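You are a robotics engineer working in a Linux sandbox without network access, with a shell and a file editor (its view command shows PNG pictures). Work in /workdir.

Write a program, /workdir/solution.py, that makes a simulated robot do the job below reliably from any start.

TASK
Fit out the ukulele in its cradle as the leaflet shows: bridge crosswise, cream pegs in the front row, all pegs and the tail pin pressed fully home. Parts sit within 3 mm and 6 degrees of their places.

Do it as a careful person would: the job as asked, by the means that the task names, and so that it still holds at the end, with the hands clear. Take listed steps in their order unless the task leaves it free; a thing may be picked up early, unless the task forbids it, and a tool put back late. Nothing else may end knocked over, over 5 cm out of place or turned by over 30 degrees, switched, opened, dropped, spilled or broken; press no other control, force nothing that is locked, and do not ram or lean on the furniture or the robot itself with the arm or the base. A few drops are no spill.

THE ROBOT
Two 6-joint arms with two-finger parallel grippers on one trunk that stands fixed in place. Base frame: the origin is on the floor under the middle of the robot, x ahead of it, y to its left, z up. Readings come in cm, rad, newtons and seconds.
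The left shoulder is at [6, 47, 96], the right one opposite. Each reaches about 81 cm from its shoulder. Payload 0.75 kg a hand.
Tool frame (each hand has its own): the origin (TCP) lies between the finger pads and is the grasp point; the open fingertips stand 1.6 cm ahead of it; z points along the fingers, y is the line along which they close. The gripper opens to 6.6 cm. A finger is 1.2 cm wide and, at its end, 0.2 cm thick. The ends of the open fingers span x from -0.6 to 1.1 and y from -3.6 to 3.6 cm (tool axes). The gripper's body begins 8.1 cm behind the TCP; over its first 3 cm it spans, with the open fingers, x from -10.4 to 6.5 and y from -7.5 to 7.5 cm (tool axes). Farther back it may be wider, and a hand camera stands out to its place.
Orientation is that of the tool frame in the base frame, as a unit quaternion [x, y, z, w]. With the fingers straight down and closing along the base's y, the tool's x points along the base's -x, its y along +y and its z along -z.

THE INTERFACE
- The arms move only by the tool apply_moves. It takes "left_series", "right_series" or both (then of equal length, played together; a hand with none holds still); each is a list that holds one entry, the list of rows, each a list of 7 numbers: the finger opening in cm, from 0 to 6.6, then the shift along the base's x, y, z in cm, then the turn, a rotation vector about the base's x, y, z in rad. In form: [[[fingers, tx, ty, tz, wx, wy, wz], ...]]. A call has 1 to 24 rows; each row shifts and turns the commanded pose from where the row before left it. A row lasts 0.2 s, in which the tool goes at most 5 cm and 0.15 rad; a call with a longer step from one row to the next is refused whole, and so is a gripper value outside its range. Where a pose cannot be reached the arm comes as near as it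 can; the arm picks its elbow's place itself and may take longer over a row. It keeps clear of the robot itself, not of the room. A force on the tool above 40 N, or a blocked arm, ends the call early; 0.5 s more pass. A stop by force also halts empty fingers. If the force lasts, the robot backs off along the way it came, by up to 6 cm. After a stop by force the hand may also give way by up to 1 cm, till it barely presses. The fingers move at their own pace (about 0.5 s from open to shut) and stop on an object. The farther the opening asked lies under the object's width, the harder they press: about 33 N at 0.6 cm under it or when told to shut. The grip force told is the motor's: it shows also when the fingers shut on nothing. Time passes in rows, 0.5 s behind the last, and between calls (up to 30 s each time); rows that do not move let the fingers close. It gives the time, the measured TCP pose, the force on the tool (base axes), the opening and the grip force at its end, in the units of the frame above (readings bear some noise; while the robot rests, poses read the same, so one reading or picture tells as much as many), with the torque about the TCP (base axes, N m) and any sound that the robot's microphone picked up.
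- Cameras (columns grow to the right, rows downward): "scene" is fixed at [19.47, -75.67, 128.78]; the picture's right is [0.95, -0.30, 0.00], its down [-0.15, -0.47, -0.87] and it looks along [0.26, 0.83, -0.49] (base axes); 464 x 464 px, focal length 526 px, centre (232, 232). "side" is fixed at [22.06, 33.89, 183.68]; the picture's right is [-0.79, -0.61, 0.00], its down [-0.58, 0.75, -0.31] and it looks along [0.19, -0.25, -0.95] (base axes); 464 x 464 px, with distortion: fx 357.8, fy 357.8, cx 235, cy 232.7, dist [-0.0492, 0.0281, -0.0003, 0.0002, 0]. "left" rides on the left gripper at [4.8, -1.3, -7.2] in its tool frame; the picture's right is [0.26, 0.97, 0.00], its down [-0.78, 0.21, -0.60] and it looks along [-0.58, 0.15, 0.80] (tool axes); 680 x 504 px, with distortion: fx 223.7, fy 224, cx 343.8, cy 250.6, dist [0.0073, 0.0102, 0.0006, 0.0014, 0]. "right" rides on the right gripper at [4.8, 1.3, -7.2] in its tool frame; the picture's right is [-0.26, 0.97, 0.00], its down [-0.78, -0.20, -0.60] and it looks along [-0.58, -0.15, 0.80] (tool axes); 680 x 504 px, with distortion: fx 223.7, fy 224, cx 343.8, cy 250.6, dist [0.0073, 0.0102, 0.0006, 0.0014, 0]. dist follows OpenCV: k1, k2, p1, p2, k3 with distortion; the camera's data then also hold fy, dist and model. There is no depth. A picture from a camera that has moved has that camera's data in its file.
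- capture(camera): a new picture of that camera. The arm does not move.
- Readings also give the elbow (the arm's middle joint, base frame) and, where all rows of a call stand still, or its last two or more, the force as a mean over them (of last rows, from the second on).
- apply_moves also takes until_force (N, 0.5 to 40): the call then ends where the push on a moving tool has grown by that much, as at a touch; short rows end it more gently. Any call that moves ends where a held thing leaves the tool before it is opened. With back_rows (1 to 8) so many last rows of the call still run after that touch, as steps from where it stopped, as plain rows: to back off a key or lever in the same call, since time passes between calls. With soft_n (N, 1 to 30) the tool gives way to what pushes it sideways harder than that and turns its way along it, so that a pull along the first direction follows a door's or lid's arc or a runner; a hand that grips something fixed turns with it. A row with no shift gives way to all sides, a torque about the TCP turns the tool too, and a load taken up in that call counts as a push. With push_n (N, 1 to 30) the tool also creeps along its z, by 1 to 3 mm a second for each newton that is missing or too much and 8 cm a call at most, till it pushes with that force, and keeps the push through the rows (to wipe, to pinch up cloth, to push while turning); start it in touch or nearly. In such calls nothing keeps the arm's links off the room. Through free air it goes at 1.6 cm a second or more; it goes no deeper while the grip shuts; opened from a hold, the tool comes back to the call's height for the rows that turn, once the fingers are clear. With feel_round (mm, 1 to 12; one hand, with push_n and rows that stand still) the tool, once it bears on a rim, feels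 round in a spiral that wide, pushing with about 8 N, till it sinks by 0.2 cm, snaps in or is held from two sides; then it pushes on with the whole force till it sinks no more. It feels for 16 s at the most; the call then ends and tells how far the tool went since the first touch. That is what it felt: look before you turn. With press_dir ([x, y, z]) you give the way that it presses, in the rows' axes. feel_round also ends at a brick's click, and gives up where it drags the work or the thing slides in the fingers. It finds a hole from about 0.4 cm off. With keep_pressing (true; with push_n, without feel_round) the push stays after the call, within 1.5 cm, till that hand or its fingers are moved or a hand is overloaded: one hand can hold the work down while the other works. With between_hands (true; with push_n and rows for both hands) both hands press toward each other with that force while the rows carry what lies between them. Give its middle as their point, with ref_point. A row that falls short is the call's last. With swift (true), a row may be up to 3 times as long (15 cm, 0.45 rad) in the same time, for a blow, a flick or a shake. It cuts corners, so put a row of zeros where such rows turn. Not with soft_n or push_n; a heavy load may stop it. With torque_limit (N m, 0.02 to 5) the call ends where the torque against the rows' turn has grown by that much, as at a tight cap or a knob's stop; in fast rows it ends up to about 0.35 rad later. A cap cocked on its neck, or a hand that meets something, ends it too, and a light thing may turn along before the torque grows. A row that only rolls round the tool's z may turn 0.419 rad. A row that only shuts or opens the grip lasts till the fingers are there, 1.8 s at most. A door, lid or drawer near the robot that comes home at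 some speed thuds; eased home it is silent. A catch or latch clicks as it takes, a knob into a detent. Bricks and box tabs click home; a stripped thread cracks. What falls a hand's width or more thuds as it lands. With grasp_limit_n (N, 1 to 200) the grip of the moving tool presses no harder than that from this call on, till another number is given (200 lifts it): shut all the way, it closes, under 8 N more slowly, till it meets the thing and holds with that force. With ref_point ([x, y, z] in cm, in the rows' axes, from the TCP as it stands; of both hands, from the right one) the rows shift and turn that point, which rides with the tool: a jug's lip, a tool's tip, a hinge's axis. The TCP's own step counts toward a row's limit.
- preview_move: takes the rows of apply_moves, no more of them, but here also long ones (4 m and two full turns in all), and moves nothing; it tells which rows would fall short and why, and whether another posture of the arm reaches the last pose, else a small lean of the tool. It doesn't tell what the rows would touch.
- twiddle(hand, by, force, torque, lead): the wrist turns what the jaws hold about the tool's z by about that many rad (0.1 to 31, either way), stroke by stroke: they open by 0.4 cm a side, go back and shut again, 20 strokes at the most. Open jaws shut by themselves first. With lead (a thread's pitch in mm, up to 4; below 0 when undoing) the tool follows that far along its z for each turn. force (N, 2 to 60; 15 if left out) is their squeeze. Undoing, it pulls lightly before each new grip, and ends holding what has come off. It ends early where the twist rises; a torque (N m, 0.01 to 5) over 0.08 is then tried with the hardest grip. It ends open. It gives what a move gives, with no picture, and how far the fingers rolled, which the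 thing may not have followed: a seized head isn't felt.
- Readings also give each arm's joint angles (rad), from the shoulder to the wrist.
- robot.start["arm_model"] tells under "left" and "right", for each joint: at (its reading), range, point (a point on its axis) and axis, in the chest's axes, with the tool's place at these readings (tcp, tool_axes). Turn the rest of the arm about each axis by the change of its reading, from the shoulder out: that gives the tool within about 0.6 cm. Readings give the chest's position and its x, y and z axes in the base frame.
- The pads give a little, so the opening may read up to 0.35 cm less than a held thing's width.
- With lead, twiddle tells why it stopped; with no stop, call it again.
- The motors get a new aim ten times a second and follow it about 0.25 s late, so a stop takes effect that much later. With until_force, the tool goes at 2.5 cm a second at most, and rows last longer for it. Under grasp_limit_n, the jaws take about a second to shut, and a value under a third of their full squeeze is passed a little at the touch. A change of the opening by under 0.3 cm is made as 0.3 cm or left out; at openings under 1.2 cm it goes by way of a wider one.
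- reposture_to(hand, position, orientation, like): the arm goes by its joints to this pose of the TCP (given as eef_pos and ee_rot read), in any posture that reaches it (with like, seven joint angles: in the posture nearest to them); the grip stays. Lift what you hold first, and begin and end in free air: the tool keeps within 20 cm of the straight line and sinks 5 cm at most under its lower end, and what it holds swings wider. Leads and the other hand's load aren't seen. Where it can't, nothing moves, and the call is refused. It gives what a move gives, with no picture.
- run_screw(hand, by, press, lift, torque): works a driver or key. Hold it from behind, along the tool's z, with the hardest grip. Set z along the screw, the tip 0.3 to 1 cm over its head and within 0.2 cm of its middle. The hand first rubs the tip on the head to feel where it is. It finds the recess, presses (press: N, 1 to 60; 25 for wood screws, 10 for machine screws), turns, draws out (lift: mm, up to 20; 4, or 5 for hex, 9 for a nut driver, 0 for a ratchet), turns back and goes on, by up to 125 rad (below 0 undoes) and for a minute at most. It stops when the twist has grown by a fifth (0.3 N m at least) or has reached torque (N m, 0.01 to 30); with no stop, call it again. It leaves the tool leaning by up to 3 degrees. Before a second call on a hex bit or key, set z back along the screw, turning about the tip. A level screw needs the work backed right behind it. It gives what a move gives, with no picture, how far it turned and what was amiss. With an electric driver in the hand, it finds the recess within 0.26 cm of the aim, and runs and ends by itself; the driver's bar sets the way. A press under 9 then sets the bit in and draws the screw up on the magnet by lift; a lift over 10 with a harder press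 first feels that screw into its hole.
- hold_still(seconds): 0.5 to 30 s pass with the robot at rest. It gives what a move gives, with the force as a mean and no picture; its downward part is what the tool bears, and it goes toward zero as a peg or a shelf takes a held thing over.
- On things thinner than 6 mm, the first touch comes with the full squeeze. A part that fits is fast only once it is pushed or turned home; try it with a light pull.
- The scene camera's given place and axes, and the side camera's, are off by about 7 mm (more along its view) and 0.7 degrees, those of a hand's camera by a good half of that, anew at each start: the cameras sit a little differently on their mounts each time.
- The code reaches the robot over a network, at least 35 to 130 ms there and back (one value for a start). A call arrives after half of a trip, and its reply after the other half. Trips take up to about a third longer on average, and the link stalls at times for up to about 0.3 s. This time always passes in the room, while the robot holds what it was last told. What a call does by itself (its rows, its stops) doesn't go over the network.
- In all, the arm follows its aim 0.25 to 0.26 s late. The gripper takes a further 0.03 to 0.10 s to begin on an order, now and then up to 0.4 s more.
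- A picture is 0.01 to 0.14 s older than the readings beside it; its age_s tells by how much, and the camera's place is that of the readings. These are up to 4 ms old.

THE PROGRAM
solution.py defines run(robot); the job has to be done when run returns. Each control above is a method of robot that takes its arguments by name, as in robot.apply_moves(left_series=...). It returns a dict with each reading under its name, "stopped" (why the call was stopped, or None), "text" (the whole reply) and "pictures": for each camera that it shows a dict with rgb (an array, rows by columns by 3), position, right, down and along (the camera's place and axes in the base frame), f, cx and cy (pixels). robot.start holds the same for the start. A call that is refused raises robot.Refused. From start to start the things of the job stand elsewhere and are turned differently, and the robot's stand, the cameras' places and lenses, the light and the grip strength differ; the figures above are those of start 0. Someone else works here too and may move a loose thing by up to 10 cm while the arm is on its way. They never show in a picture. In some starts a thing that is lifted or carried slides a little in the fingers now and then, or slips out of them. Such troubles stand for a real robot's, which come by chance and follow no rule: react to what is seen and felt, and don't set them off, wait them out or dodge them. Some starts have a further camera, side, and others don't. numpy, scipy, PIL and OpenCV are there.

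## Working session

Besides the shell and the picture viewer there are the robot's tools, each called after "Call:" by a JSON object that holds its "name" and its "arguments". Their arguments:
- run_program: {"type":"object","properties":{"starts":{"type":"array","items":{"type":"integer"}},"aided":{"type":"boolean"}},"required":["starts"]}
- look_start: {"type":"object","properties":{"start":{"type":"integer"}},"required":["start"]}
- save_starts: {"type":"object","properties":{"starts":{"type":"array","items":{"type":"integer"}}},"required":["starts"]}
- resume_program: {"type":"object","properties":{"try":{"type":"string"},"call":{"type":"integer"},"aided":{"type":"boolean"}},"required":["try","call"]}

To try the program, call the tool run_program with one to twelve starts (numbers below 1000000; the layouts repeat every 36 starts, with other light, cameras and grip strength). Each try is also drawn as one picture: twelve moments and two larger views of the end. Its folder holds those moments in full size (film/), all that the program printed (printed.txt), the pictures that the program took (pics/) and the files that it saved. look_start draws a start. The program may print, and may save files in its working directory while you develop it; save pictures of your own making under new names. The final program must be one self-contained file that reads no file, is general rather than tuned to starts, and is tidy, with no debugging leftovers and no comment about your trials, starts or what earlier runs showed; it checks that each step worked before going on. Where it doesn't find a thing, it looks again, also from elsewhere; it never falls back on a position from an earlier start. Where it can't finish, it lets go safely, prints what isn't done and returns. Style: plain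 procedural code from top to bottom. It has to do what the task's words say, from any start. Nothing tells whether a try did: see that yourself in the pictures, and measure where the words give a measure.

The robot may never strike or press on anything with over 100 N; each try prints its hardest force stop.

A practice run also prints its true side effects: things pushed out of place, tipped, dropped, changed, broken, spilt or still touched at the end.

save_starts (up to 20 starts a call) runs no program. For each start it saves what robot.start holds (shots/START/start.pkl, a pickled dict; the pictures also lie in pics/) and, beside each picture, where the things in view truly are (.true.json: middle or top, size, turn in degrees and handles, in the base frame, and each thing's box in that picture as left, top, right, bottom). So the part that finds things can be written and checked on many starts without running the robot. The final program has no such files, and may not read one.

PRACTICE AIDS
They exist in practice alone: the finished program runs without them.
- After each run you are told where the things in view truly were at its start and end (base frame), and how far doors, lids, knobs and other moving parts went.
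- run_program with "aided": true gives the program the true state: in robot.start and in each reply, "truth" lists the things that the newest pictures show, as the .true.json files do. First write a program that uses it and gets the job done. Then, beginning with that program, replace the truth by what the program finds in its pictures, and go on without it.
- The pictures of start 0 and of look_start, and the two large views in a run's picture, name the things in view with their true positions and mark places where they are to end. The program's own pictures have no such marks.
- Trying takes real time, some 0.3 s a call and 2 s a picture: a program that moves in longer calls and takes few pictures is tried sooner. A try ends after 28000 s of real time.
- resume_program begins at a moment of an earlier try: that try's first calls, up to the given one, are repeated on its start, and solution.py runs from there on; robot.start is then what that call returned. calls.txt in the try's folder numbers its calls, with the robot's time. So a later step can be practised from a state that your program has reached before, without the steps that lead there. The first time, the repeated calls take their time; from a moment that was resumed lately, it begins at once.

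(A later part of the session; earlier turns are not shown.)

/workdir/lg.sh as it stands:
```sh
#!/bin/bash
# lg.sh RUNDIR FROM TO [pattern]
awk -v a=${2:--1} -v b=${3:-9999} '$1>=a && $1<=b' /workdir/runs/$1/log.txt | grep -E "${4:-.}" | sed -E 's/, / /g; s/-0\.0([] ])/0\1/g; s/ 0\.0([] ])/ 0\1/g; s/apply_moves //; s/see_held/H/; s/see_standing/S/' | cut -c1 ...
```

```bash
cd /workdir; cat src/75_hands*
```

```text
# ---------------------------------------------------------------- taking and letting go


def apart(A, B):
    twist = twist_to(A, B)
    return np.array([np.linalg.norm(twist[:3]), np.linalg.norm(twist[3:]) / DEG])


def slackness(part, shift, degrees):
    """The covariance of a held part that may have slid or turned so much between the fingertips."""
    tool = part["on"]["local"]
    cov = spread([shift, min(shift / 4, 0.03), shift], [min(degrees / 3, 2.5), degrees, min(degrees / 2, 4)], tool[:3, :3])
    return lever(cov, place_of(part)[:3, 3] - carry(tool, FINGERTIP))


def held(part):
    return "hand" in part and part["on"] is part["hand"] and part["hand"]["width"] > 0.5 * part["pinched"]


def see_held(world, part):
    """A look at a held part and at what lies under it. False if the part is no longer in the hand."""
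    if not held(part):
        return False
    view = look(world, part["hand"])
    if part["host"] is not world["things"]["ukulele"]:
        locate(world, view, part["host"])
    loosen(world, part, slackness(part, 0.015, 0.4))
    any(locate(world, view, part, 0.45, slackness(part, *slack)) for slack in ((0.3, 8), (0.7, 20)))
    return True


def see_standing(world, arm, part):
    """A look at a part that stands free or in its holder."""
    view, holder = look(world, arm), part["on"]
    part["last"] = place_of(part)[:3, 3]
    if not holder.get("stocked"):
        return review(world, view, part)
    shown = sum(locate(world, view, thing) for thing in world["things"].values() if holder is thing or holder is thing["on"])
    if shown and not (in_plain_view(world, view, part) and sighting(world, view, part)["share"] < 0.2):
        return True
    unstock(world, holder)
    return False


def pick(world, part, plan):
    """Takes the part with the planned grip. False if it is not where the plan has it, or is not in the hand afterwards."""
    arm, planned = plan["arm"], place_of(part)
    grip = inv(planned) @ plan["start"] @ plan["grip"]
    call_up(world, arm)
    arm["opening"] = min(plan["width"] + 2 * FINGER_ROOM + 0.2, WIDE_OPEN)
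    seen = False
    for height in (5, 1.8):
        travel(world, arm, shifted(place_of(part) @ grip, height * UP))
        seen |= see_standing(world, arm, part)
        if not known(part) or np.any(apart(planned, place_of(part)) > [2, 12]):
            return False
    if not seen:
        part.update(on=None, local=None)
        return False
    steer(world, arm, place_of(part) @ grip, 0.18)
    fingers_to(world, arm, 0)
    holder = part["on"]
    part.update(hand=arm, pinched=plan["width"], origins=[dict(pose=place_of(part), drawback=0)] * (holder is world["things"]["table"]))
    off = (inv(arm["local"]) @ place_of(part) @ grip)[:3, 3] * [1, 0, 1]
    put(world, part, arm["local"] @ pose(off) @ inv(grip), np.zeros((6, 6)), arm)
    loosen(world, part, slackness(part, 0.1, 2))
    move(world, arm, shifted(arm["local"], 3 * UP), pace=1.0, free=False)
    if not held(part) and holder.get("stocked"):
        unstock(world, holder)
    return see_held(world, part)


def let_go(world, part, support):
    """Opens the fingers as wide as there is room for, and lifts the hand off the part."""
    arm, heights = part["hand"], widened(height_map(world, part), 0.2)
    relax(world, arm)
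    openings = np.minimum(part["pinched"] + np.array([2.5, 1.6, 1.1, 0.7]), WIDE_OPEN)
    roomy = [w for w in openings if headroom(heights, arm["local"][None], *gripper_points(w))[0] > 0]
    put(world, part, place_of(part), spread(0.15, 3), support)
    fingers_to(world, arm, (roomy or openings[-1:])[0])
    move(world, arm, shifted(arm["local"], 3.5 * UP), pace=1.0, free=False)


# ---------------------------------------------------------------- setting a part into its seat


def seat_of(part, lift=0.0):
    """The part's seat, turned the way round that is nearest to how the part is now."""
    seat = place_of(part["host"]) @ part["seat"]
    yaw = heading(inv(seat) @ place_of(part))
    return seat @ pose(lift * UP) @ spin("z", yaw if is_round(part) else part["alike"] * round(yaw / part["alike"]))


def over_rim(part):
    """How high the points of the part's foot are over the rim of its seat."""
    return carry(inv(seat_of(part, part["depth"])) @ place_of(part), part["foot"])[:, 2]


def off_seat(part):
    """How far the part's foot is aside of its seat."""
    return np.linalg.norm((carry(inv(seat_of(part)) @ place_of(part), part["foot"]) - part["foot"])[:, :2], axis=1).max()


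def proud(part):
    return over_rim(part).max() + part["depth"]


def lead_of(part):
    """From where the part is to land to the middle of its seat."""
    seat = seat_of(part)
    return seat[:3, :3] @ (far_side(part["hand"], part, seat) * [*part["lead"], 0])


def caught(part):
    """Whether the whole foot is under the rim. One that shows below the bottom, or short of the middle, is that much higher."""
    heights, short = over_rim(part), (seat_of(part) - place_of(part))[:3, 3] @ unit(lead_of(part))
    return heights.max() + max(-part["depth"] - heights.min(), 0) + max(short, 0) / 2 < -part["entry"] and off_seat(part) < 0.24 + part["entry"]


def joint_rates(part):
    """How a held part shifts, and turns about the vertical, with each joint."""
    arm = part["hand"]
    points, axes = skeleton(arm["links"], arm["q"])[1:]
    return np.c_[np.cross(axes, place_of(part)[:3, 3] - misreading(arm)[:3] - points), axes[:, 2]].T


def sink(world, part, by, shift=np.zeros(3), yaw=0.0):
    """Lowers a held part by the shoulder alone, while waist and wrist make up the rest of a shift and a turn.
    The elbow, which sticks, is left alone. Tells how far the part came down."""
    arm, before, rates = part["hand"], place_of(part)[2, 3], joint_rates(part)
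    aim = arm["aim"].copy()
    aim[FINE_JOINTS] += np.linalg.solve(rates[:, FINE_JOINTS], [*shift, yaw])
    lag = lag_terms(arm, arm["q"], np.ones(6))[SHOULDER] @ arm["lags"][SHOULDER]
    aim[SHOULDER] = arm["q"][SHOULDER] + lag - by / rates[2, SHOULDER]
    send(world, arm, [(arm["aim"] + aim) / 2, aim])
    return before - place_of(part)[2, 3]


def bottom_out(world, part, most):
    """Lowers a held part till it bears on something, or by that much."""
    push, end = 0.25, place_of(part)[2, 3] - most
    while push < 0.6 and place_of(part)[2, 3] > end and not part["hand"]["astray"]:
        push += 0.15 * (sink(world, part, push) < 0.06)


def line_up(world, part, cant, aside):
    """Brings the held part just over the near side of its seat, far side dipped. Gives the pose in which it is to land."""
    arm = part["hand"]
    for attempt in range(6):
        seat = seat_of(part, part["depth"])
        landing = shifted(canted(arm, part, seat, cant, part["foot"]), aside - lead_of(part))
        hover = shifted(landing, 0.7 * UP + 0.2 * outward(arm, seat))
        miss = twist_to(place_of(part), hover)
        if attempt and np.linalg.norm(miss[:2]) < 0.35 and abs(miss[2]) < 0.35 and np.linalg.norm(miss[3:]) < 1.5 * DEG:
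            break
        if over_rim(part).min() < 0.2:
            move(world, arm, shifted(arm["local"], (0.8 - over_rim(part).min()) * UP), pace=0.4, free=False)
        regain(world, arm)
        steer(world, arm, hover @ inv(part["local"]), 0.2)
        if not see_held(world, part):
            break
    return landing


def feel_in(world, part, landing):
    """Steers the held part down on the landing. From there it slides across the seat till it drops in or gets nowhere."""
    arm, push, stalls, lead = part["hand"], 0.2, 0, lead_of(part)
    for _ in range(30):
        heights = over_rim(part)
        if arm["astray"] or heights.max() < -part["entry"] - 0.18 or stalls > 4 + np.linalg.norm(lead) / 0.06:
            break
        miss = twist_to(place_of(part), shifted(landing, 2 * lead * (stalls > 0)))
        rates = joint_rates(part)[:3, SHOULDER]
        shift = (0.7 * (miss[:3] - min(miss[2], 0) * rates / rates[2])).clip(-0.08, 0.08) * [1, 1, 0]
        came = sink(world, part, max(push, heights.min() / 2), shift, 0 if is_round(part) or stalls else 0.6 * miss[5])
        if came > 0.05:
            push = 0.2
        elif over_rim(part).min() < -0.04 or push > 0.6:
            push, stalls = push + np.clip(part["bearing"] - push, -0.15, 0.15), stalls + 1
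        else:
            push += 0.15


def bear_down(world, arm, goal, newtons, rocks=()):
    """Pushes straight down toward the goal, and eases off. A cocked peg jams, so till something snaps the wrist rocks to and fro by those degrees."""
    pushing, aim = move(world, arm, goal, pace=0.3, free=False, newtons=newtons), arm["aim"]
    for degrees in rocks:
        if pushing and "snap" not in world["heard"]:
            end = aim + degrees * DEG * np.eye(6)[PITCH]
            pushing = send(world, arm, [*np.linspace(arm["aim"], end, 4 + int(4 * abs(degrees)))[1:], end])
    relax(world, arm)


def push_in(world, part):
    """Takes a part that has entered its seat as far down as the grip will. False if it has come out again."""
    if not part["pushes"]:
        bottom_out(world, part, over_rim(part).min() + part["depth"] + 0.05)
    for newtons, rocks in part["pushes"]:
        bear_down(world, part["hand"], seat_of(part, 0.2) @ inv(part["local"]), newtons, rocks)
        if "snap" in world["heard"]:
            break
        if see_held(world, part) and over_rim(part).min() > -0.15:
            return False
    return True


def enter(world, part, cant):
    """Offers the held part to its seat, a little farther off the middle each time, till its whole foot is in."""
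    for attempt in range(10):
        aside = 0.05 * np.sqrt(attempt) * np.array([np.cos(2.4 * attempt), np.sin(2.4 * attempt), 0])
        landing = line_up(world, part, cant, aside)
        if held(part):
            feel_in(world, part, landing)
        if not see_held(world, part):
            return False
        if caught(part) and push_in(world, part):
            return True
        if strain(part["hand"], landing @ inv(part["local"])) > HOPELESS:
            break
    return False


def inspect(world, view, part):
    """Measures how high and how straight a part sits in its seat. False if it does not show there."""
    if part["host"] is not world["things"]["ukulele"]:
        locate(world, view, part["host"])
    T = seat_of(part, 0.2) if known(part) else place_of(part["host"]) @ part["seat"]
    if part["slotted"]:
        cov, slack = spread([0.15, 0.03, 0.2], [2, 6, 0.5]), spread([0.2, 0.05, 0.4], [3, 8, 0.5])
    else:
        cov, slack = spread([0.03, 0.03, 0.2], [2, 2, 30 if is_round(part) else 2]), spread([0.1, 0.1, 0.4], 6)
    put(world, part, T, cov, part["host"])
    return locate(world, view, part, 0.55, slack) and proud(part) > -0.2


def in_seat(part):
    return over_rim(part).min() < -0.15 and off_seat(part) < 0.3


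def overlook(world, part, roll):
    """A slanting look at a part's seat, with the hand rolled by that many degrees."""
    top = carry(place_of(part["host"]) @ part["seat"], corners_of(part["form"])[:, 2].max() * UP)
    arm, tool = reach_for(world["arms"], top + 4 * UP)
    tool = tool @ spin("z", roll)
    call_up(world, arm)
    arm["opening"] = WIDE_OPEN
    travel(world, arm, shifted(tool, 3.5 * tool[:3, 0] * [1, 1, 0]))
    return look(world, arm)


def press(world, part, newtons):
    """Presses on top of a part with the shut fingers."""
    top = corners_of(part["form"])[:, 2].max() * UP
    arm, tool = reach_for(world["arms"], carry(place_of(part), top))
    axes = tool[:3, :3]
    tip = axes @ (FINGERTIP - [np.clip(8 * axes[2, 0], -0.45, 0.45), 0, 0])
    call_up(world, arm)
    arm["opening"] = 0
    travel(world, arm, pose(carry(place_of(part), top) + 2 * UP - tip, axes))
    look(world, arm)
    steer(world, arm, pose(carry(place_of(part), top) + 0.5 * UP - tip, axes), 0.12)
    look(world, arm)
    bear_down(world, arm, pose(carry(seat_of(part, 0.2), top) - tip, axes), newtons, (-1.5, 1.2, -3, 2.4) if part["pushes"] else ())
    move(world, arm, shifted(arm["local"], 2.5 * UP), pace=1.0, free=False)
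    fingers_to(world, arm, 4)
    return arm


def make_sure(world, part):
    """Checks that a part is home, and presses it while it is in its seat but not home. A push fit is home once it has snapped."""
    arm = part["hand"]
    for newtons in (*part["presses"], None):
        snapped = bool(part["pushes"]) and "snap" in world["heard"]
        seen = inspect(world, look(world, arm), part)
        if part["slotted"] or not (seen or snapped):
            seen = any(inspect(world, overlook(world, part, roll), part) for roll in (80, -80, 40, -40, 0))
        if snapped or seen and proud(part) < part["home"] and apart(seat_of(part), place_of(part))[1] < 4.5:
            return True
        if not seen:
            part.update(last=place_of(part)[:3, 3], local=None)
        if not seen or not in_seat(part) or newtons is None:
            return False
        arm = press(world, part, newtons)


def approach(world, part, goal):
    """Brings the held part over the goal, by way of a place from which the hand is placed against the ukulele."""
    arm, over = part["hand"], shifted(goal, (part["depth"] + 1.4) * UP)
    for offset in (part.get("lookout", (0, 0, 4)), (-4.5, 0, 4), (-7, 0, 9)):
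        travel(world, arm, shifted(over, offset) @ inv(part["local"]), part)
        if not see_held(world, part):
            return False
        if arm["placed"]:
            break
    travel(world, arm, over @ inv(part["local"]), part)
    return see_held(world, part)


def install(world, part):
    """Carries the held part to its seat, sets it in and lets go. False if it did not get in."""
    goal = best_goal(world, part, seatings(part["hand"], part))
    if not (approach(world, part, goal["pose"]) and enter(world, part, goal["cant"])):
        return False
    let_go(world, part, part["host"])
    return True


# ---------------------------------------------------------------- setting a part down on the table


def bare_spots(world, arm, part):
    """Places in the middle of the table with room for the part, by a fresh picture. Those near the table's edge come last."""
    call_up(world, arm)
    travel(world, arm, pointing(arm, *STATIONS[arm["name"]][1]), part if part["on"] is arm else None)
    view, level = look(world, arm), place_of(world["things"]["table"])[2, 3]
    spots = np.array([(x, y, level) for x in range(30, 56, 2) for y in range(-24, 25, 2)])
    room = np.linalg.norm(part["foot"], axis=1).max() + 2.2
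    rings = np.vstack([at_height(circle(radius, n=16), 0) for radius in np.arange(0.3, room + 0.5, 0.5)])
    ahead = np.array([(x, y, 0) for x in (-6, -8, -10) for y in range(-8, 9, 2)])
    bare, margin = (lookup(paint_map(view, PAINT["table"]), project(view, spots[:, None] + probes), cv2.BORDER_CONSTANT).mean(1) for probes in (rings, ahead))
    order, chosen = np.argsort(np.linalg.norm(spots[:, :2] - [42, 0], axis=1) + 25 * np.maximum(0.75 - margin, 0)), []
    for spot in spots[order[bare[order] > bare.max() - 0.03]]:
        chosen += [spot] * all(np.linalg.norm(spot - other) > 5 for other in chosen)
    return chosen


def resting(part, spot, tip, yaws):
    return [dict(pose=pose(spot) @ spin("z", yaw) @ lying(part, tip), drawback=AWKWARD / 2 * bool(tip)) for yaw in yaws]


def plan_relay(world, part):
    """The best plan to stand the part on the table where a hand takes it well to its seat, or else to lay it where it can be stood up."""
    spots, best = bare_spots(world, reach_for(world["arms"], place_of(part)[:3, 3])[0], part), dict(cost=np.inf)
    for tip, period in part["lies"][:1 + (lean(place_of(part)) > 45)]:
        for spot in spots[:4 if tip else None] if best["cost"] > 1.5 * AWKWARD else ():
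            for yaw in range(0, period if tip else part["alike"], 45):
                goals = resting(part, spot, tip, range(yaw, 360, period if tip else part["alike"]))
                plan = dict(plan_transfer(world, part, goals), relay=goals)
                if plan["cost"] < best["cost"]:
                    stood = resting(part, spot, 0, range(0, 360, 15)) if tip else None
                    plan["cost"] += plan_transfer(world, part, stood, goals[0]["pose"])["cost"]
                    best = min(best, plan, key=lambda plan: plan["cost"])
    return best


def set_down(world, part, goals):
    """Stands the held part on the table, in the one of the poses that suits the grip. Keeps hold of it if the hand can't get there."""
    arm, table = part["hand"], world["things"]["table"]
    goal = best_goal(world, part, goals)["pose"]
    travel(world, arm, shifted(goal, 2.5 * UP) @ inv(part["local"]), part)
    for gap in (1.0, 0.7):
        if not see_held(world, part):
            return False
        regain(world, arm)
        steer(world, arm, shifted(goal, gap * UP) @ inv(part["local"]), 0.25)
    bottom_out(world, part, place_of(part)[2, 3] - goal[2, 3] + 1.8)
    if place_of(part)[2, 3] > goal[2, 3] + 2:
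        return False
    let_go(world, part, table)
    loosen(world, part, spread([0.2, 0.2, 0.1], 3))
    return review(world, look(world, arm), part)


def put_aside(world, part):
    """Frees the hand of a part that did not get to its place: puts it back where it stood, or else wherever there is room."""
    move(world, part["hand"], shifted(part["hand"]["local"], 3 * UP), pace=1.0, free=False)
    if part["origins"]:
        set_down(world, part, part["origins"])
    if held(part):
        spots = bare_spots(world, part["hand"], part)
        set_down(world, part, [goal for spot in spots for tip, _ in part["lies"][:2] for goal in resting(part, spot, tip, range(0, 360, 45))])
```

```bash
cd /workdir; ./lg.sh 027_start44 44 68 | grep -v sink | cut -c1-150 | head -42; ./lg.sh 027_start44 49 51 | grep sink | cut -c1-150 | head -30; rm -f v/a.png; python3 lv.py 027_start44 48 49 50 51 52 53 54 56 58 60 c=nut r=45
```

```text
44 S True [47.97 2.04 74.09] uku 0.93/140 nut 0.78/62 nut 0.78/62
45 S True [47.97 2.03 74.09] nut 0.00/0 nut 0.00/0 nut 0.62/50
46 H -13.18 +11.62 h -0.91 -0.83 r +2.4 -3.1 -88.2 F [15 12 -9] w 0.68 [1.27 0 2.64] uku 0.66/86 nut 0.72/38 nut 0.71/39
46 pick nut True right cost 3.94 w 0.8 tilt 35.79 False
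47 H -0.14 +0.56 h +5.19 +5.56 r -3.2 +5.1 +1.8 F [-7 -6 2] w 0.68 [1.27 0 2.64] uku 0.93/422 nut 0.83/44
48 H -0.23 -0.09 h +1.61 +1.94 r -4.4 +4.3 0 F [5 5 5] w 0.68 [1.27 0 2.64] uku 0.92/448 nut 0.89/47
49 H -0.23 -0.17 h +0.77 +1.07 r -3.9 +4.0 +0.1 F [-18 -17 3] w 0.68 [1.27 0 2.65] uku 0.91/450 nut 0.75/40 nut 0.74/39
49 line_up 5 -0.23 -0.17 h +0.77 +1.07 r -3.9 +4.0 +0.1
50 H +0.09 +0.06 h -0.26 +0.01 r -3.1 +3.6 +0.0 F [-26 -22 7] w 0.68 [1.27 0 2.65] uku 0.89/455 nut 0.89/31
51 H -0.36 -0.04 h +0.83 +1.15 r -4.2 +4.1 -0.2 F [14 12 -6] w 0.68 [1.26 0 2.65] uku 0.92/454 nut 0.74/39 nut 0.79/42
51 line_up 3 -0.36 -0.04 h +0.83 +1.15 r -4.2 +4.1 -0.2
52 H +0.09 +0.07 h -0.28 -0.01 r -3.0 +3.6 +0.1 F [-29 -22 10] w 0.68 [1.27 -0.01 2.66] uku 0.90/460 nut 0.80/28
53 H -0.10 -0.31 h +0.64 +0.97 r -4.5 +4.1 +0.2 F [22 22 -7] w 0.68 [1.27 -0.01 2.66] uku 0.92/466 nut 0.70/37 nut 0.75/40
53 line_up 6 -0.10 -0.31 h +0.64 +0.97 r -4.5 +4.1 +0.2
54 H -0.02 +0.07 h -0.26 +0.02 r -3.9 +3.6 +0.5 F [-20 -16 7] w 0.68 [1.28 -0.01 2.66] uku 0.89/465 nut 0.91/32
55 H -0.27 -0.01 h +0.76 +1.08 r -4.0 +4.2 -0.3 F [-2 -2 -1] w 0.68 [1.27 -0.02 2.66] uku 0.92/454 nut 0.81/42
55 line_up 3 -0.27 -0.01 h +0.76 +1.08 r -4.0 +4.2 -0.3
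55 call 314 {'stopped': 'stopped in row 2 (right hand): the force on the tool passed its limit at 40 N (the readings are from after the stop); the com
56 H +0.09 +0.06 h -0.29 +0.02 r -3.4 +4.1 -0.2 F [-5 -6 1] w 0.68 [1.26 -0.02 2.66] uku 0.90/452 nut 0.97/34
57 H -0.18 -0.11 h +0.75 +1.03 r -3.9 +3.6 -0.1 F [24 21 -6] w 0.68 [1.26 -0.03 2.67] uku 0.93/468 nut 0.75/40 nut 0.77/41
57 line_up 6 -0.18 -0.11 h +0.75 +1.03 r -3.9 +3.6 -0.1
58 H +0.12 +0.05 h -0.28 -0.01 r -3.1 +3.6 +0.1 F [-27 -22 10] w 0.68 [1.27 -0.03 2.67] uku 0.91/461 nut 0.91/32
59 H -0.07 -0.33 h +0.75 +1.05 r -4.2 +3.9 -0.2 F [23 21 -6] w 0.68 [1.26 -0.03 2.67] uku 0.93/466 nut 0.66/35 nut 0.70/37
59 line_up 4 -0.07 -0.33 h +0.75 +1.05 r -4.2 +3.9 -0.2
60 H +0.12 +0.06 h -0.31 -0.01 r -3.7 +3.9 +0.6 F [7 13 13] w 0.68 [1.27 -0.03 2.66] uku 0.91/468 nut 0.89/31
61 H -0.16 -0.13 h +0.73 +1.04 r -4.4 +3.9 +0.1 F [18 16 -8] w 0.68 [1.27 -0.03 2.67] uku 0.93/468 nut 0.77/41 nut 0.79/42
61 line_up 3 -0.16 -0.13 h +0.73 +1.04 r -4.4 +3.9 +0.1
61 call 382 {'stopped': 'stopped in row 2 (right hand): the force on the tool passed its limit at 40 N (the readings are from after the stop); the com
62 H +0.13 +0.05 h -0.28 +0.01 r -3.8 +3.9 0 F [-5 -5 2] w 0.68 [1.27 -0.04 2.66] uku 0.90/456 nut 0.97/34
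63 H -0.07 -0.15 h +0.66 +0.93 r -4.0 +3.6 +0.1 F [-20 -19 3] w 0.68 [1.27 -0.04 2.67] uku 0.93/476 nut 0.75/40 nut 0.78/42
63 line_up 5 -0.07 -0.15 h +0.66 +0.93 r -4.0 +3.6 +0.1
64 H +0.01 +0.03 h -0.29 -0.01 r -3.9 +3.6 +0.1 F [-11 -7 7] w 0.68 [1.28 -0.04 2.67] uku 0.89/454 nut 0.94/34
65 H -0.06 +0.01 h +0.79 +1.10 r -3.9 +3.9 +0.1 F [17 14 -7] w 0.68 [1.28 -0.04 2.67] uku 0.93/467 nut 0.86/42
65 line_up 4 -0.06 +0.01 h +0.79 +1.10 r -3.9 +3.9 +0.1
66 H +0.13 +0.07 h -0.34 -0.03 r -2.9 +4.2 +0.1 F [-30 -22 13] w 0.68 [1.29 -0.04 2.66] uku 0.91/463 nut 0.83/30
67 H -0.25 -0.02 h +0.56 +0.89 r -4.1 +4.3 -0.2 F [20 18 -7] w 0.68 [1.29 -0.05 2.66] uku 0.92/460 nut 0.84/37
67 line_up 3 -0.25 -0.02 h +0.56 +0.89 r -4.1 +4.3 -0.2
68 H +0.16 +0.11 h -0.10 +0.04 r -2.9 +1.6 -0.9 F [-18 -16 7] w 0.68 [1.22 -0.05 2.67] uku 0.91/457 nut 0.74/26 nut 0.94/32
68 enter ----- nut False 220
49 sink 0.38 -0.23 +0.08 h +0.69 +0.98 r -3.6 +3.9 +0.1 [-10 -10 4]
49 sink 0.34 -0.22 +0.08 h +0.66 +0.94 r -3.7 +3.7 +0.0 [-8 -9 3]
49 sink 0.35 -0.36 -0.02 h +0.33 +0.64 r -4.3 +4.0 +0.3 [-18 -19 3]
49 sink 0.2 -0.37 -0.01 h +0.26 +0.58 r -4.4 +4.1 +0.3 [-16 -16 3]
49 sink 0.2 -0.37 -0.03 h +0.09 +0.42 r -4.3 +4.4 -0.3 [7 5 3]
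49 sink 0.2 -0.45 -0.02 h -0.11 +0.22 r -4.5 +4.4 +0.0 [6 5 4]
49 sink 0.2 -0.49 +0.03 h -0.25 +0.08 r -4.5 +4.4 +0.2 [9 9 5]
49 sink 0.2 -0.47 +0.03 h -0.25 +0.08 r -4.7 +4.2 +0.4 [16 18 6]
49 sink 0.1 -0.45 +0.04 h -0.25 +0.08 r -4.8 +4.2 +0.5 [-16 -12 6]
49 sink 0.1 -0.45 +0.04 h -0.25 +0.08 r -4.6 +4.4 +0.3 [-6 -4 6]
49 sink 0.1 -0.41 +0.01 h -0.24 +0.09 r -4.5 +4.4 +0.3 [-21 -17 6]
49 sink 0.1 -0.18 +0.09 h -0.25 +0.05 r -3.9 +3.9 +0.3 [10 12 6]
49 sink 0.1 -0.16 +0.09 h -0.24 +0.05 r -3.9 +3.8 +0.3 [-10 -8 6]
49 sink 0.1 -0.15 +0.09 h -0.24 +0.05 r -3.9 +3.8 +0.2 [-12 -9 6]
49 sink 0.1 +0.06 +0.09 h -0.25 +0.03 r -3.3 +3.7 +0.1 [-1 2 4]
49 sink 0.1 +0.09 +0.08 h -0.29 -0.01 r -3.1 +3.8 +0.2 [-7 -3 7]
49 sink 0.1 +0.20 +0.11 h -0.28 -0.01 r -2.9 +3.6 +0.2 [1 3 6]
49 sink 0.1 +0.21 +0.10 h -0.30 -0.03 r -2.9 +3.6 +0.2 [0 2 6]
49 sink 0.1 +0.25 +0.12 h -0.30 -0.03 r -2.9 +3.6 +0.2 [-26 -22 7]
51 sink 0.42 -0.41 -0.09 h +0.41 +0.74 r -4.4 +4.3 -0.2 [-6 -5 4]
51 sink 0.21 -0.47 -0.08 h -0.04 +0.31 r -4.7 +4.4 +0.2 [-16 -15 3]
51 sink 0.2 -0.41 -0.05 h -0.05 +0.27 r -4.6 +4.2 +0.2 [9 9 5]
51 sink 0.1 -0.36 -0.04 h -0.06 +0.26 r -4.6 +4.0 +0.3 [8 10 5]
51 sink 0.1 -0.36 -0.02 h -0.05 +0.27 r -4.3 +4.1 +0.2 [-22 -20 4]
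51 sink 0.1 -0.33 +0.14 h -0.22 +0.08 r -3.7 +4.0 0 [-4 -3 4]
51 sink 0.2 -0.26 +0.10 h -0.22 +0.08 r -3.7 +3.9 0 [-12 -9 5]
51 sink 0.1 -0.25 +0.10 h -0.22 +0.08 r -3.7 +3.9 0 [-17 -15 4]
51 sink 0.1 -0.10 +0.14 h -0.24 +0.04 r -3.3 +3.7 -0.1 [-23 -20 6]
51 sink 0.1 -0.09 +0.14 h -0.23 +0.05 r -3.3 +3.7 -0.1 [-15 -12 6]
51 sink 0.1 +0.02 +0.12 h -0.26 +0.01 r -3.1 +3.6 -0.1 [-13 -11 5]
```

View /workdir/v/a.png

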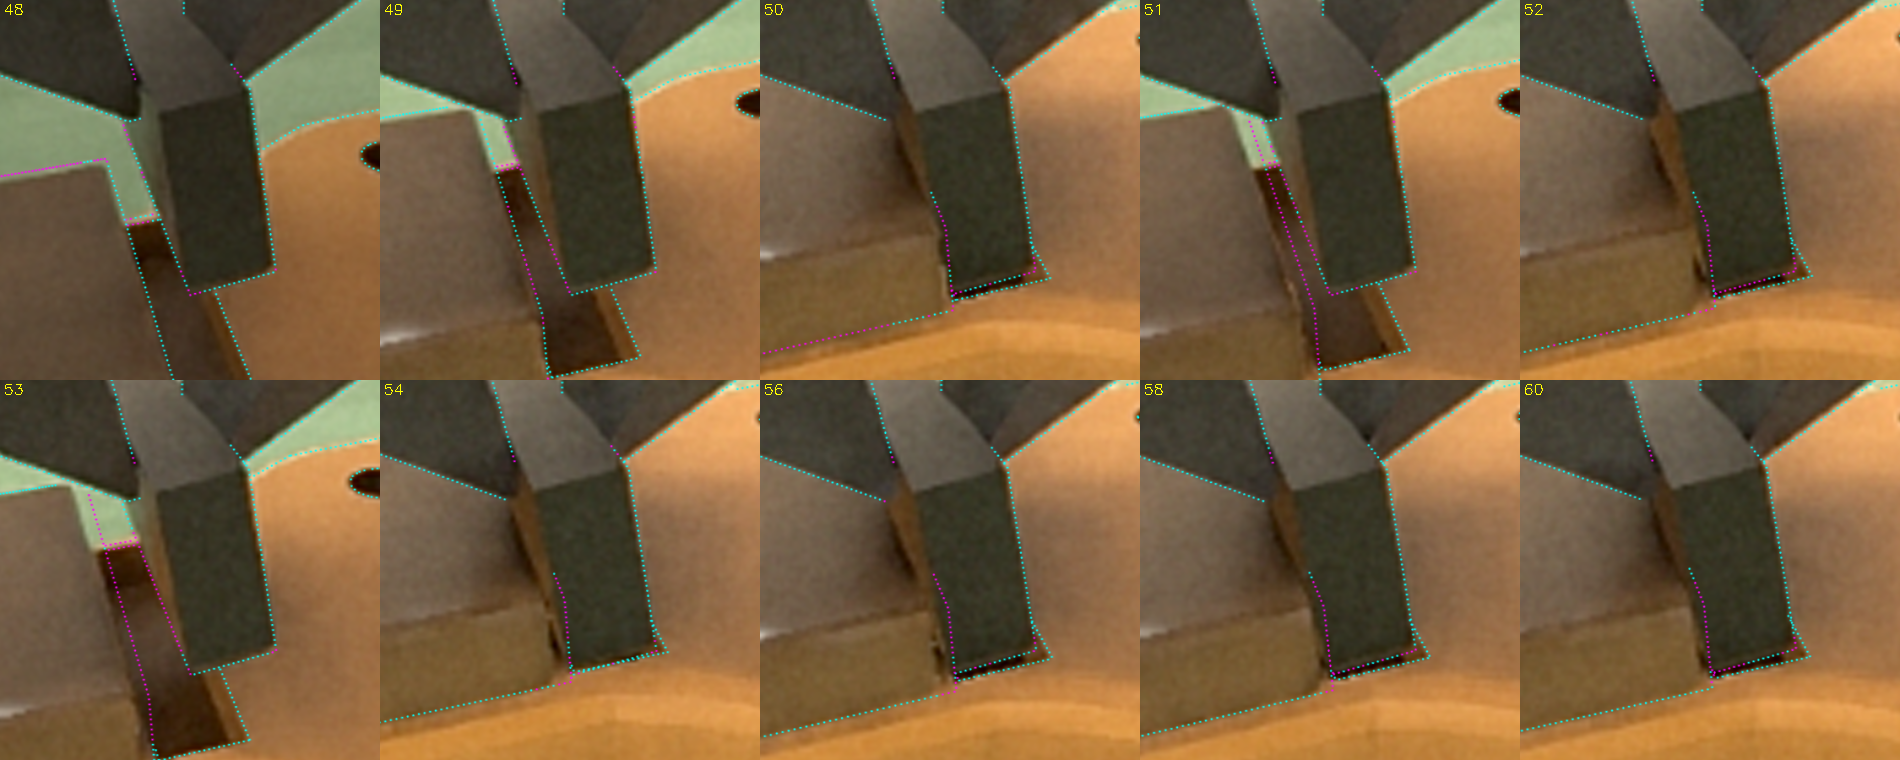

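```bash
cd /workdir; cat src/60_plan*; cat src/50_arm*
```

```text
# ---------------------------------------------------------------- choosing hand, grip and way

AWKWARD, HOPELESS = 12.0, 50.0
FINGER_ROOM = 0.5


def gripper_points(opening):
    """Points on the gripper in the tool's frame, and the room that each needs below it."""
    fingers = [(x, side * (opening / 2 + share * (0.18 + 0.44 * back)), 1.6 - back) for back in (0, 0.5, 1.2, 2.2, 3.5, 5, 7)
               for x in np.linspace(-0.165 - 0.36 * back, 0.84 + 0.2 * back, 3 + int(back)) for share in (0, 1) for side in (-1, 1)]
    body = [(x, y, z) for x in np.linspace(-10.4, 6.5, 9) for y in np.linspace(-7.5, 7.5, 8) for z in (-8.1, -15)]
    points = np.array(fingers + body)
    return points, 0.12 * (1.6 - points[:, 2])


def widened(heights, by):
    size = 2 * int(round(by / MAP_STEP)) + 1
    return cv2.dilate(heights, cv2.getStructuringElement(cv2.MORPH_ELLIPSE, (size, size)))


def headroom(heights, tools, points, room):
    """The least gap under the points of each of a stack of tools."""
    placed = np.einsum("nij,kj->nki", tools[:, :3, :3], points) + tools[:, None, :3, 3]
    return (placed[..., 2] - under(heights, placed) - room).min(1)


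def strain(arm, tools):
    """How awkward each of a stack of tool poses is for the arm."""
    wrist = tools[..., 0, 3] - arm["links"]["hand"] * tools[..., 0, 2]
    total = np.maximum((23 - wrist) / 1.5, 0) ** 2 + HOPELESS * (wrist < 19)
    for q in (joints_for(arm["links"], tools), joints_for(arm["links"], as_read(arm, tools))):
        inside = np.minimum(q - arm["links"]["limits"][:, 0], arm["links"]["limits"][:, 1] - q).min(-1)
        excess = [(0.95 - q[..., 2]) / 0.3, (0.6 - q[..., 2]) / 0.08, (0.7 - q[..., 4]) / 0.3, (0.3 - q[..., 4]) / 0.04, (np.abs(q[..., 3]) - 0.7) / 0.7,
                  (np.abs(q[..., 3]) - 1.4) / 0.1, (np.abs(q[..., 5]) - 1.2) / 1.5, (0.2 - inside) / 0.05]
        total = total + sum(np.maximum(e, 0) ** 2 for e in excess) / 2 + HOPELESS * ((q[..., 2] < 0.3) | (q[..., 4] < 0.2))
    return total


def grips_of(part, tumbled):
    """Poses of the tool in the part's frame, the width that each pinches, and its drawback.
    The fingers had better reach past the axis of a round part, which they would else squeeze away."""
    grips = []
    for point, closing, width, drawback in part["pinches"]:
        for y in (closing, -closing):
            for tilt in range(-180, 180, 5) if tumbled else range(-60, 61, 5):
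                axes = turn(-y * tilt * DEG) @ np.c_[np.cross(y, -UP), y, -UP]
                past = 0.35 * is_round(part) * axes[:, 2] * [1, 1, 0]
                grips.append((pose(point + past - axes @ FINGERTIP, axes), width, drawback))
                if is_round(part):
                    grips.append((pose(point - axes @ FINGERTIP, axes), width, drawback + 0.1 + 25 * past @ past))
    return [np.array(column) for column in zip(*grips)]


def twins(part, T):
    return np.array([T @ spin("z", degrees) for degrees in range(0, 360, part["alike"])])


def grip_costs(arm, grips, poses, heights, spare):
    """The cost of each grip on a part at each pose, with the fingers that much wider open than the part."""
    tools = poses[:, None] @ grips[0]
    tilt, skewed = np.arcsin(np.clip(-tools[..., 2, 0], -1, 1)) / DEG, np.abs(tools[..., 2, 1])
    excess = [(tilt - 12) / 42, (12 - tilt) / 25, (tilt - 35) / 17, (-20 - tilt) / 3, (skewed - 0.12) / 0.2]
    costs = strain(arm, tools) + sum(np.maximum(e, 0) ** 2 for e in excess) + HOPELESS * ((tools[..., 2, 2] > -0.45) | (skewed > 0.4))
    for width in np.unique(grips[1]):
        rows = (costs < HOPELESS) & (grips[1] == width)
        for by, gap in ((0.2, 0.0), (0.6, 0.2)) if rows.any() else ():
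            room = headroom(widened(heights, by), tools[rows], *gripper_points(min(width + spare, WIDE_OPEN)))
            costs[rows] += np.minimum((np.maximum(gap - room, 0) / 0.1) ** 2, 2 * HOPELESS if gap == 0 else 1.5)
    return costs


def outward(arm, T):
    return unit((T[:3, 3] - arm["links"]["shoulder"]) * [1, 1, 0])


def far_side(arm, part, seat):
    """From a seat's middle toward its edge or corner that is farthest from the shoulder, in the seat's axes."""
    way = outward(arm, seat) @ seat[:3, :3]
    return (way if is_round(part) else np.sign(way)) * [1, 1, 0]


def canted(arm, part, seat, cant, points):
    """The part at its seat with its far side dipped by the cant, raised till the lowest of the points is level with the seat."""
    T = pose(axes=turn(np.cross(UP, far_side(arm, part, seat) * [*cant, 0]) * DEG))
    return seat @ shifted(T, -carry(T, points)[:, 2].min() * UP)


def seatings(arm, part):
    """The ways in which an arm may bring a part into its seat."""
    return [dict(pose=canted(arm, part, seat, cant, corners_of(part["form"])), cant=cant, drawback=1.5 * k)
            for seat in twins(part, place_of(part["host"]) @ part["seat"] @ pose(0.25 * UP)) for k, cant in enumerate(part["cants"])]


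def goal_costs(arm, grips, goals, heights):
    costs = grip_costs(arm, grips, np.array([goal["pose"] for goal in goals]), heights, FINGER_ROOM)
    return costs + [[goal["drawback"]] for goal in goals]


def plan_transfer(world, part, goals=None, start=None):
    """The best hand and grip to take the part from where it is, or from the start, to its seat or to one of the goals.
    Grips that were tried before cost more."""
    heights, starts, plans = height_map(world, part), twins(part, place_of(part) if start is None else start), []
    grips = grips_of(part, lean(starts[0]) > 45)
    for arm in world["arms"]:
        ends = goals or seatings(arm, part)
        picks, places = grip_costs(arm, grips, starts, heights, 2 * FINGER_ROOM), goal_costs(arm, grips, ends, heights)
        for tool in part["tried"]:
            picks += np.exp(-((starts[:, None] @ grips[0] - tool)[..., :3, :3] ** 2).sum((-1, -2)) / 0.15)
        total = picks.min(0) + places.min(0) + grips[2]
        k = total.argmin()
        plans.append(dict(arm=arm, grip=grips[0][k], width=grips[1][k], cost=total[k], start=starts[picks[:, k].argmin()],
                          goal=ends[places[:, k].argmin()]["pose"]))
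    return min(plans, key=lambda plan: plan["cost"])


def best_goal(world, part, goals):
    """The goal that suits the grip in which the part is held."""
    grips = inv(part["local"])[None], np.array([part["pinched"]])
    return goals[goal_costs(part["hand"], grips, goals, height_map(world, part)).argmin()]


def reach_for(arms, point):
    """The arm that best puts its fingertips on a point, and the most upright pose in which it does so with ease."""
    tilts, options = np.arange(0, 55, 5), []
    for arm in arms:
        tools = np.array([pointing(arm, *point, tilt, 1) @ pose(-FINGERTIP) for tilt in tilts])
        costs = strain(arm, tools) + (tilts / 25) ** 2
        options.append((costs.min(), arm, tools[costs.argmin()]))
    return min(options, key=lambda option: option[0])[1:]


def travel(world, arm, goal, load=None):
    """Takes the hand to the goal, as high over the things as it and its load need."""
    regain(world, arm)
    points, room = gripper_points(arm["width"])
    if load is not None:
        corners = carry(load["local"], corners_of(load["form"]))
        points, room = np.r_[points, corners], np.r_[room, np.zeros(len(corners))]
    heights, here, best = widened(height_map(world, load), 1.5), arm["local"], None
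    for level in max(here[2, 3], goal[2, 3]) + np.array([0, 2, 4, 7, 11, 16]):
        way = [shifted(T, (level - T[2, 3]) * UP) for T in (here, goal)]
        path = path_through(dict(arm, q=joints_for(arm["links"], as_read(arm, way[0])), local=way[0]), way[1:], 1.5)
        tools = np.array([twisted(tool_at(arm["links"], q), misreading(arm)) for q in path])
        gap = min(headroom(heights, tools, points, room).min(), 1.5)
        if best is None or gap > best[0] + 0.1:
            best = gap, [T for T, end in zip(way, (here, goal)) if level - end[2, 3] > 0.5]
        if gap >= 1.5:
            break
    return move(world, arm, *best[1], goal)


# ---------------------------------------------------------------- the arms
# A joint rests short of its aim by its sag and friction. That lag is learnt for either way of moving and added to the aim.

LAGS = np.array([[0, -1.1, -0.5, 0, 0, 0], [0.11, 1.05, 0.45, 0.15, 0.25, 0.14]]).T * DEG
LAG_DOUBT = np.array([[0.1, 0.4, 0.4, 0.15, 0.2, 0.15], [0.05, 0.25, 0.15, 0.08, 0.1, 0.08]]).T * DEG
LAG_SCATTER = np.array([0.1, 0.16, 0.19, 0.14, 0.18, 0.16]) * DEG
LAG_DRIFT = np.array([0.01, 0.05, 0.06, 0.04, 0.06, 0.05]) * DEG
STIFFNESS = np.array([100, 265, 300, 40, 75, 15]) * 100.0
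WIDE_OPEN = 6.6
LEAST_BEND = 0.4
WAIST, SHOULDER, PITCH, ROLL = FINE_JOINTS = [0, 1, 4, 5]


def camera_pose(picture):
    u, _, v = np.linalg.svd(np.array([picture["right"], picture["down"], picture["along"]]).T)
    return pose(picture["position"], u @ v)


def add_arm(world, hand):
    start = world["robot"].start
    links, q = links_of(start, hand), np.array(start[hand + "_joint angles"])[TURNING]
    mount = inv(tool_at(links, q)) @ camera_pose(start["pictures"][hand])
    arm = add_thing(world, hand, links=links, q=q, aim=q, lags=LAGS.copy(), lag_cov=LAG_DOUBT[..., None] ** 2 * np.eye(2), opening=WIDE_OPEN,
                    width=start[hand + "_width"], mount=mount, told_mount=mount, looked_from=q, astray=True)
    put(world, arm, tool_at(links, q), spread(0.5, 3))
    return arm


def misreading(arm):
    return twist_to(tool_at(arm["links"], arm["q"]), arm["local"])


def as_read(arm, T):
    """What the arm reads when its tool is truly at T (one pose or a stack)."""
    error, T = misreading(arm), np.array(T)
    T[..., :3, 3] -= error[:3]
    T[..., :3, :3] = turn(-error[3:]) @ T[..., :3, :3]
    return T


def note_joints(arm, q):
    arm.update(local=twisted(tool_at(arm["links"], q), misreading(arm)), q=q)


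def note(world, reply):
    """Takes in a reply. The tool's place is read more finely than the joints, and so refines them."""
    for arm in world["arms"]:
        q = np.array(reply[arm["name"] + "_joint angles"])[TURNING]
        T, points, axes = skeleton(arm["links"], q)
        note_joints(arm, q + np.linalg.pinv(np.cross(axes, T[:3, 3] - points).T, 0.1) @ (reply[arm["name"] + "_eef_pos"] - T[:3, 3]))
        arm["width"] = reply[arm["name"] + "_width"]
    world["heard"] += str(reply.get("heard"))


def lag_terms(arm, q, way):
    """What sag and friction count for in the lags of joints that have moved that way. The shoulder's grow with the reach."""
    reach = np.linalg.norm((tool_at(arm["links"], q)[:3, 3] - arm["links"]["shoulder"])[:2])
    return np.c_[np.ones(6), way] * np.array([1, reach / 50, 1, 1, 1, 1])[:, None]


def learn_lags(arm, way):
    terms = lag_terms(arm, arm["q"], way)
    for j in np.flatnonzero(way):
        cov, miss = arm["lag_cov"][j], arm["aim"][j] - arm["q"][j] - terms[j] @ arm["lags"][j]
        gain = cov @ terms[j] / max(terms[j] @ cov @ terms[j] + LAG_SCATTER[j] ** 2, abs(miss) * LAG_SCATTER[j] / 2)
        arm["lags"][j] += gain * miss
        cov -= np.outer(gain, terms[j] @ cov)


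def send(world, arm, aims, **options):
    """Plays joint aims, a row each. True if they all ran."""
    rows = []
    for aim in aims:
        step = twist_to(tool_at(arm["links"], arm["aim"]), tool_at(arm["links"], aim))
        count = int(max(np.linalg.norm(step[:3]) / 4.8, np.linalg.norm(step[3:]) / 0.14)) + 1
        rows += [[float(arm["opening"]), *(step / count).tolist()]] * count
        arm["aim"] = aim
    for first in range(0, len(rows), 24):
        reply = world["robot"].apply_moves(**{arm["name"] + "_series": [rows[first:first + 24]]}, **options)
        note(world, reply)
        if reply["stopped"] or any("out of reach" in key for key in reply):
            for other in world["arms"]:
                other.update(aim=other["q"] + (lag_terms(other, other["q"], [0, -0.7, -0.7, 0, 0, 0]) * other["lags"]).sum(1), astray=True)
            return False
    return True


def bearing_down(arm, newtons):
    """How far the aim has to lie beyond the joints for the fingertips to press straight down with that force."""
    T, points, axes = skeleton(arm["links"], arm["q"])
    return np.cross(axes, carry(T, FINGERTIP) - points) @ (-newtons * UP) / STIFFNESS


def follow(world, arm, path, free=True, newtons=0):
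    """Takes the joints along a path, ending with that push, for which the shoulder is never aimed upward.
    In free air the lags are learnt from where the joints come to rest."""
    last, run, aims = arm["q"], np.zeros(6), []
    for k, q in enumerate(path):
        step = (q - last) * (np.abs(q - last) > 0.05 * DEG)
        last, run = last + step, step + run * (step * run >= 0)
        way = np.sign(run)
        if newtons:
            way[SHOULDER] = max(way[SHOULDER], 0)
        lag = (lag_terms(arm, q, way) * arm["lags"]).sum(1)
        aims += [] if aims else [arm["q"] + lag]
        aims.append(q + lag + bearing_down(arm, newtons * (k + 1) / len(path)))
    arm["lag_cov"][:, 0, 0] += LAG_DRIFT ** 2 * np.linalg.norm(np.abs(np.diff([arm["q"], *path], axis=0)).sum(0)) / DEG
    ran = send(world, arm, aims + aims[-1:])
    if ran and free and not arm["astray"]:
        learn_lags(arm, np.sign(run) * (np.abs(run) > 0.3 * DEG))
    return ran


def relax(world, arm):
    """Takes the push off whatever the hand bears on."""
    if not arm["astray"]:
        follow(world, arm, [arm["q"]], free=False)


def path_through(arm, goals, pace):
    """Joint angles along straight lines through true poses of the tool, eased at each of them."""
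    links, path = arm["links"], [arm["q"]]
    for goal in goals:
        a, b = path[-1], joints_for(links, as_read(arm, goal))
        A, B = tool_at(links, a), tool_at(links, b)
        count = 1 + int(np.ceil(1.5 * max(np.linalg.norm(B[:3, 3] - A[:3, 3]) / pace, np.abs(b - a).max() / 0.12)))
        for share in np.arange(1, count + 1) / count:
            share = share * share * (3 - 2 * share)
            path.append(joints_for(links, pose(A[:3, 3] + share * (B[:3, 3] - A[:3, 3]), tool_at(links, a + share * (b - a))[:3, :3])))
    return [within_reach(links, q, LEAST_BEND) for q in path[1:]]


def move(world, arm, *goals, pace=3.5, free=True, newtons=0):
    return follow(world, arm, path_through(arm, goals, pace), free, newtons)


def steer(world, arm, goal, within, free=True):
    """Moves till the readings have the tool at the goal."""
    for _ in range(4):
        if not move(world, arm, goal, pace=1.0, free=free) or np.linalg.norm(arm["local"][:3, 3] - goal[:3, 3]) < within:
            break


def regain(world, arm):
    """After a stop the commanded pose is unknown: sets it anew, in free air."""
    for _ in range(3):
        if not arm["astray"]:
            return
        aim = within_reach(arm["links"], joints_for(arm["links"], shifted(tool_at(arm["links"], arm["q"]), 1.5 * UP)), 0.6)
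        T = tool_at(arm["links"], aim)
        try:
            note(world, world["robot"].reposture_to(hand=arm["name"], position=T[:3, 3].tolist(), like=np.insert(aim, 2, 0).tolist(),
                                                    orientation=Rotation.from_matrix(T[:3, :3]).as_quat().tolist()))
            arm.update(aim=aim, astray=False)
        except world["robot"].Refused:
            send(world, arm, [aim + [0, -0.15, 0.2, 0, 0, 0]])


def fingers_to(world, arm, opening):
    arm["opening"] = float(np.clip(opening, 0, WIDE_OPEN))
    return send(world, arm, [arm["aim"]] * 3)


def look(world, arm):
    """A picture of the hand's camera, by which the hand is placed against the ukulele if that shows."""
    picture = world["robot"].capture(camera=arm["name"])["pictures"][arm["name"]]
    note_joints(arm, joints_for(arm["links"], camera_pose(picture) @ inv(arm["told_mount"])))
    gone = twist_to(tool_at(arm["links"], arm["looked_from"]), tool_at(arm["links"], arm["q"]))
    far = np.linalg.norm(gone[:3]) + 8 * np.linalg.norm(gone[3:])
    loosen(world, arm, spread(min(0.05 + 0.025 * far, 0.5), min(0.15 + 0.07 * far, 1.5)))
    arm["looked_from"] = arm["q"]
    view = dict(read_picture(picture), arm=arm, pose=arm["local"] @ arm["mount"], fingers=fingers_shape(arm["width"]))
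    if arm["mount"] is arm["told_mount"]:
        find_mount(world, view)
    arm["placed"] = locate(world, view, world["things"]["ukulele"], 0.55, spread(0.7, 2.5), loose=arm)
    return view


def find_mount(world, view):
    """Places the camera on its hand by the fingers in its picture."""
    arm = view["arm"]
    found = fit(dict(view, pose=arm["told_mount"]), view["fingers"], np.eye(4), lever(spread(0.35, 0.4), -arm["told_mount"][:3, 3]))
    if found["share"] > 0.7:
        arm["mount"] = inv(found["pose"]) @ arm["told_mount"]
        view["pose"] = arm["local"] @ arm["mount"]
        loosen(world, arm, spread(0.4, 0.4))


def pointing(arm, x, y, z, tilt, swing=0.5):
    """The tool at a place, leaning by that many degrees: straight ahead (swing 0), or away from its shoulder (swing 1)."""
    bearing = np.arctan2(*(np.array([x, y]) - arm["links"]["shoulder"][:2])[::-1])
    return pose([x, y, z], about(2, swing * bearing) @ about(1, (180 - tilt) * DEG))
```

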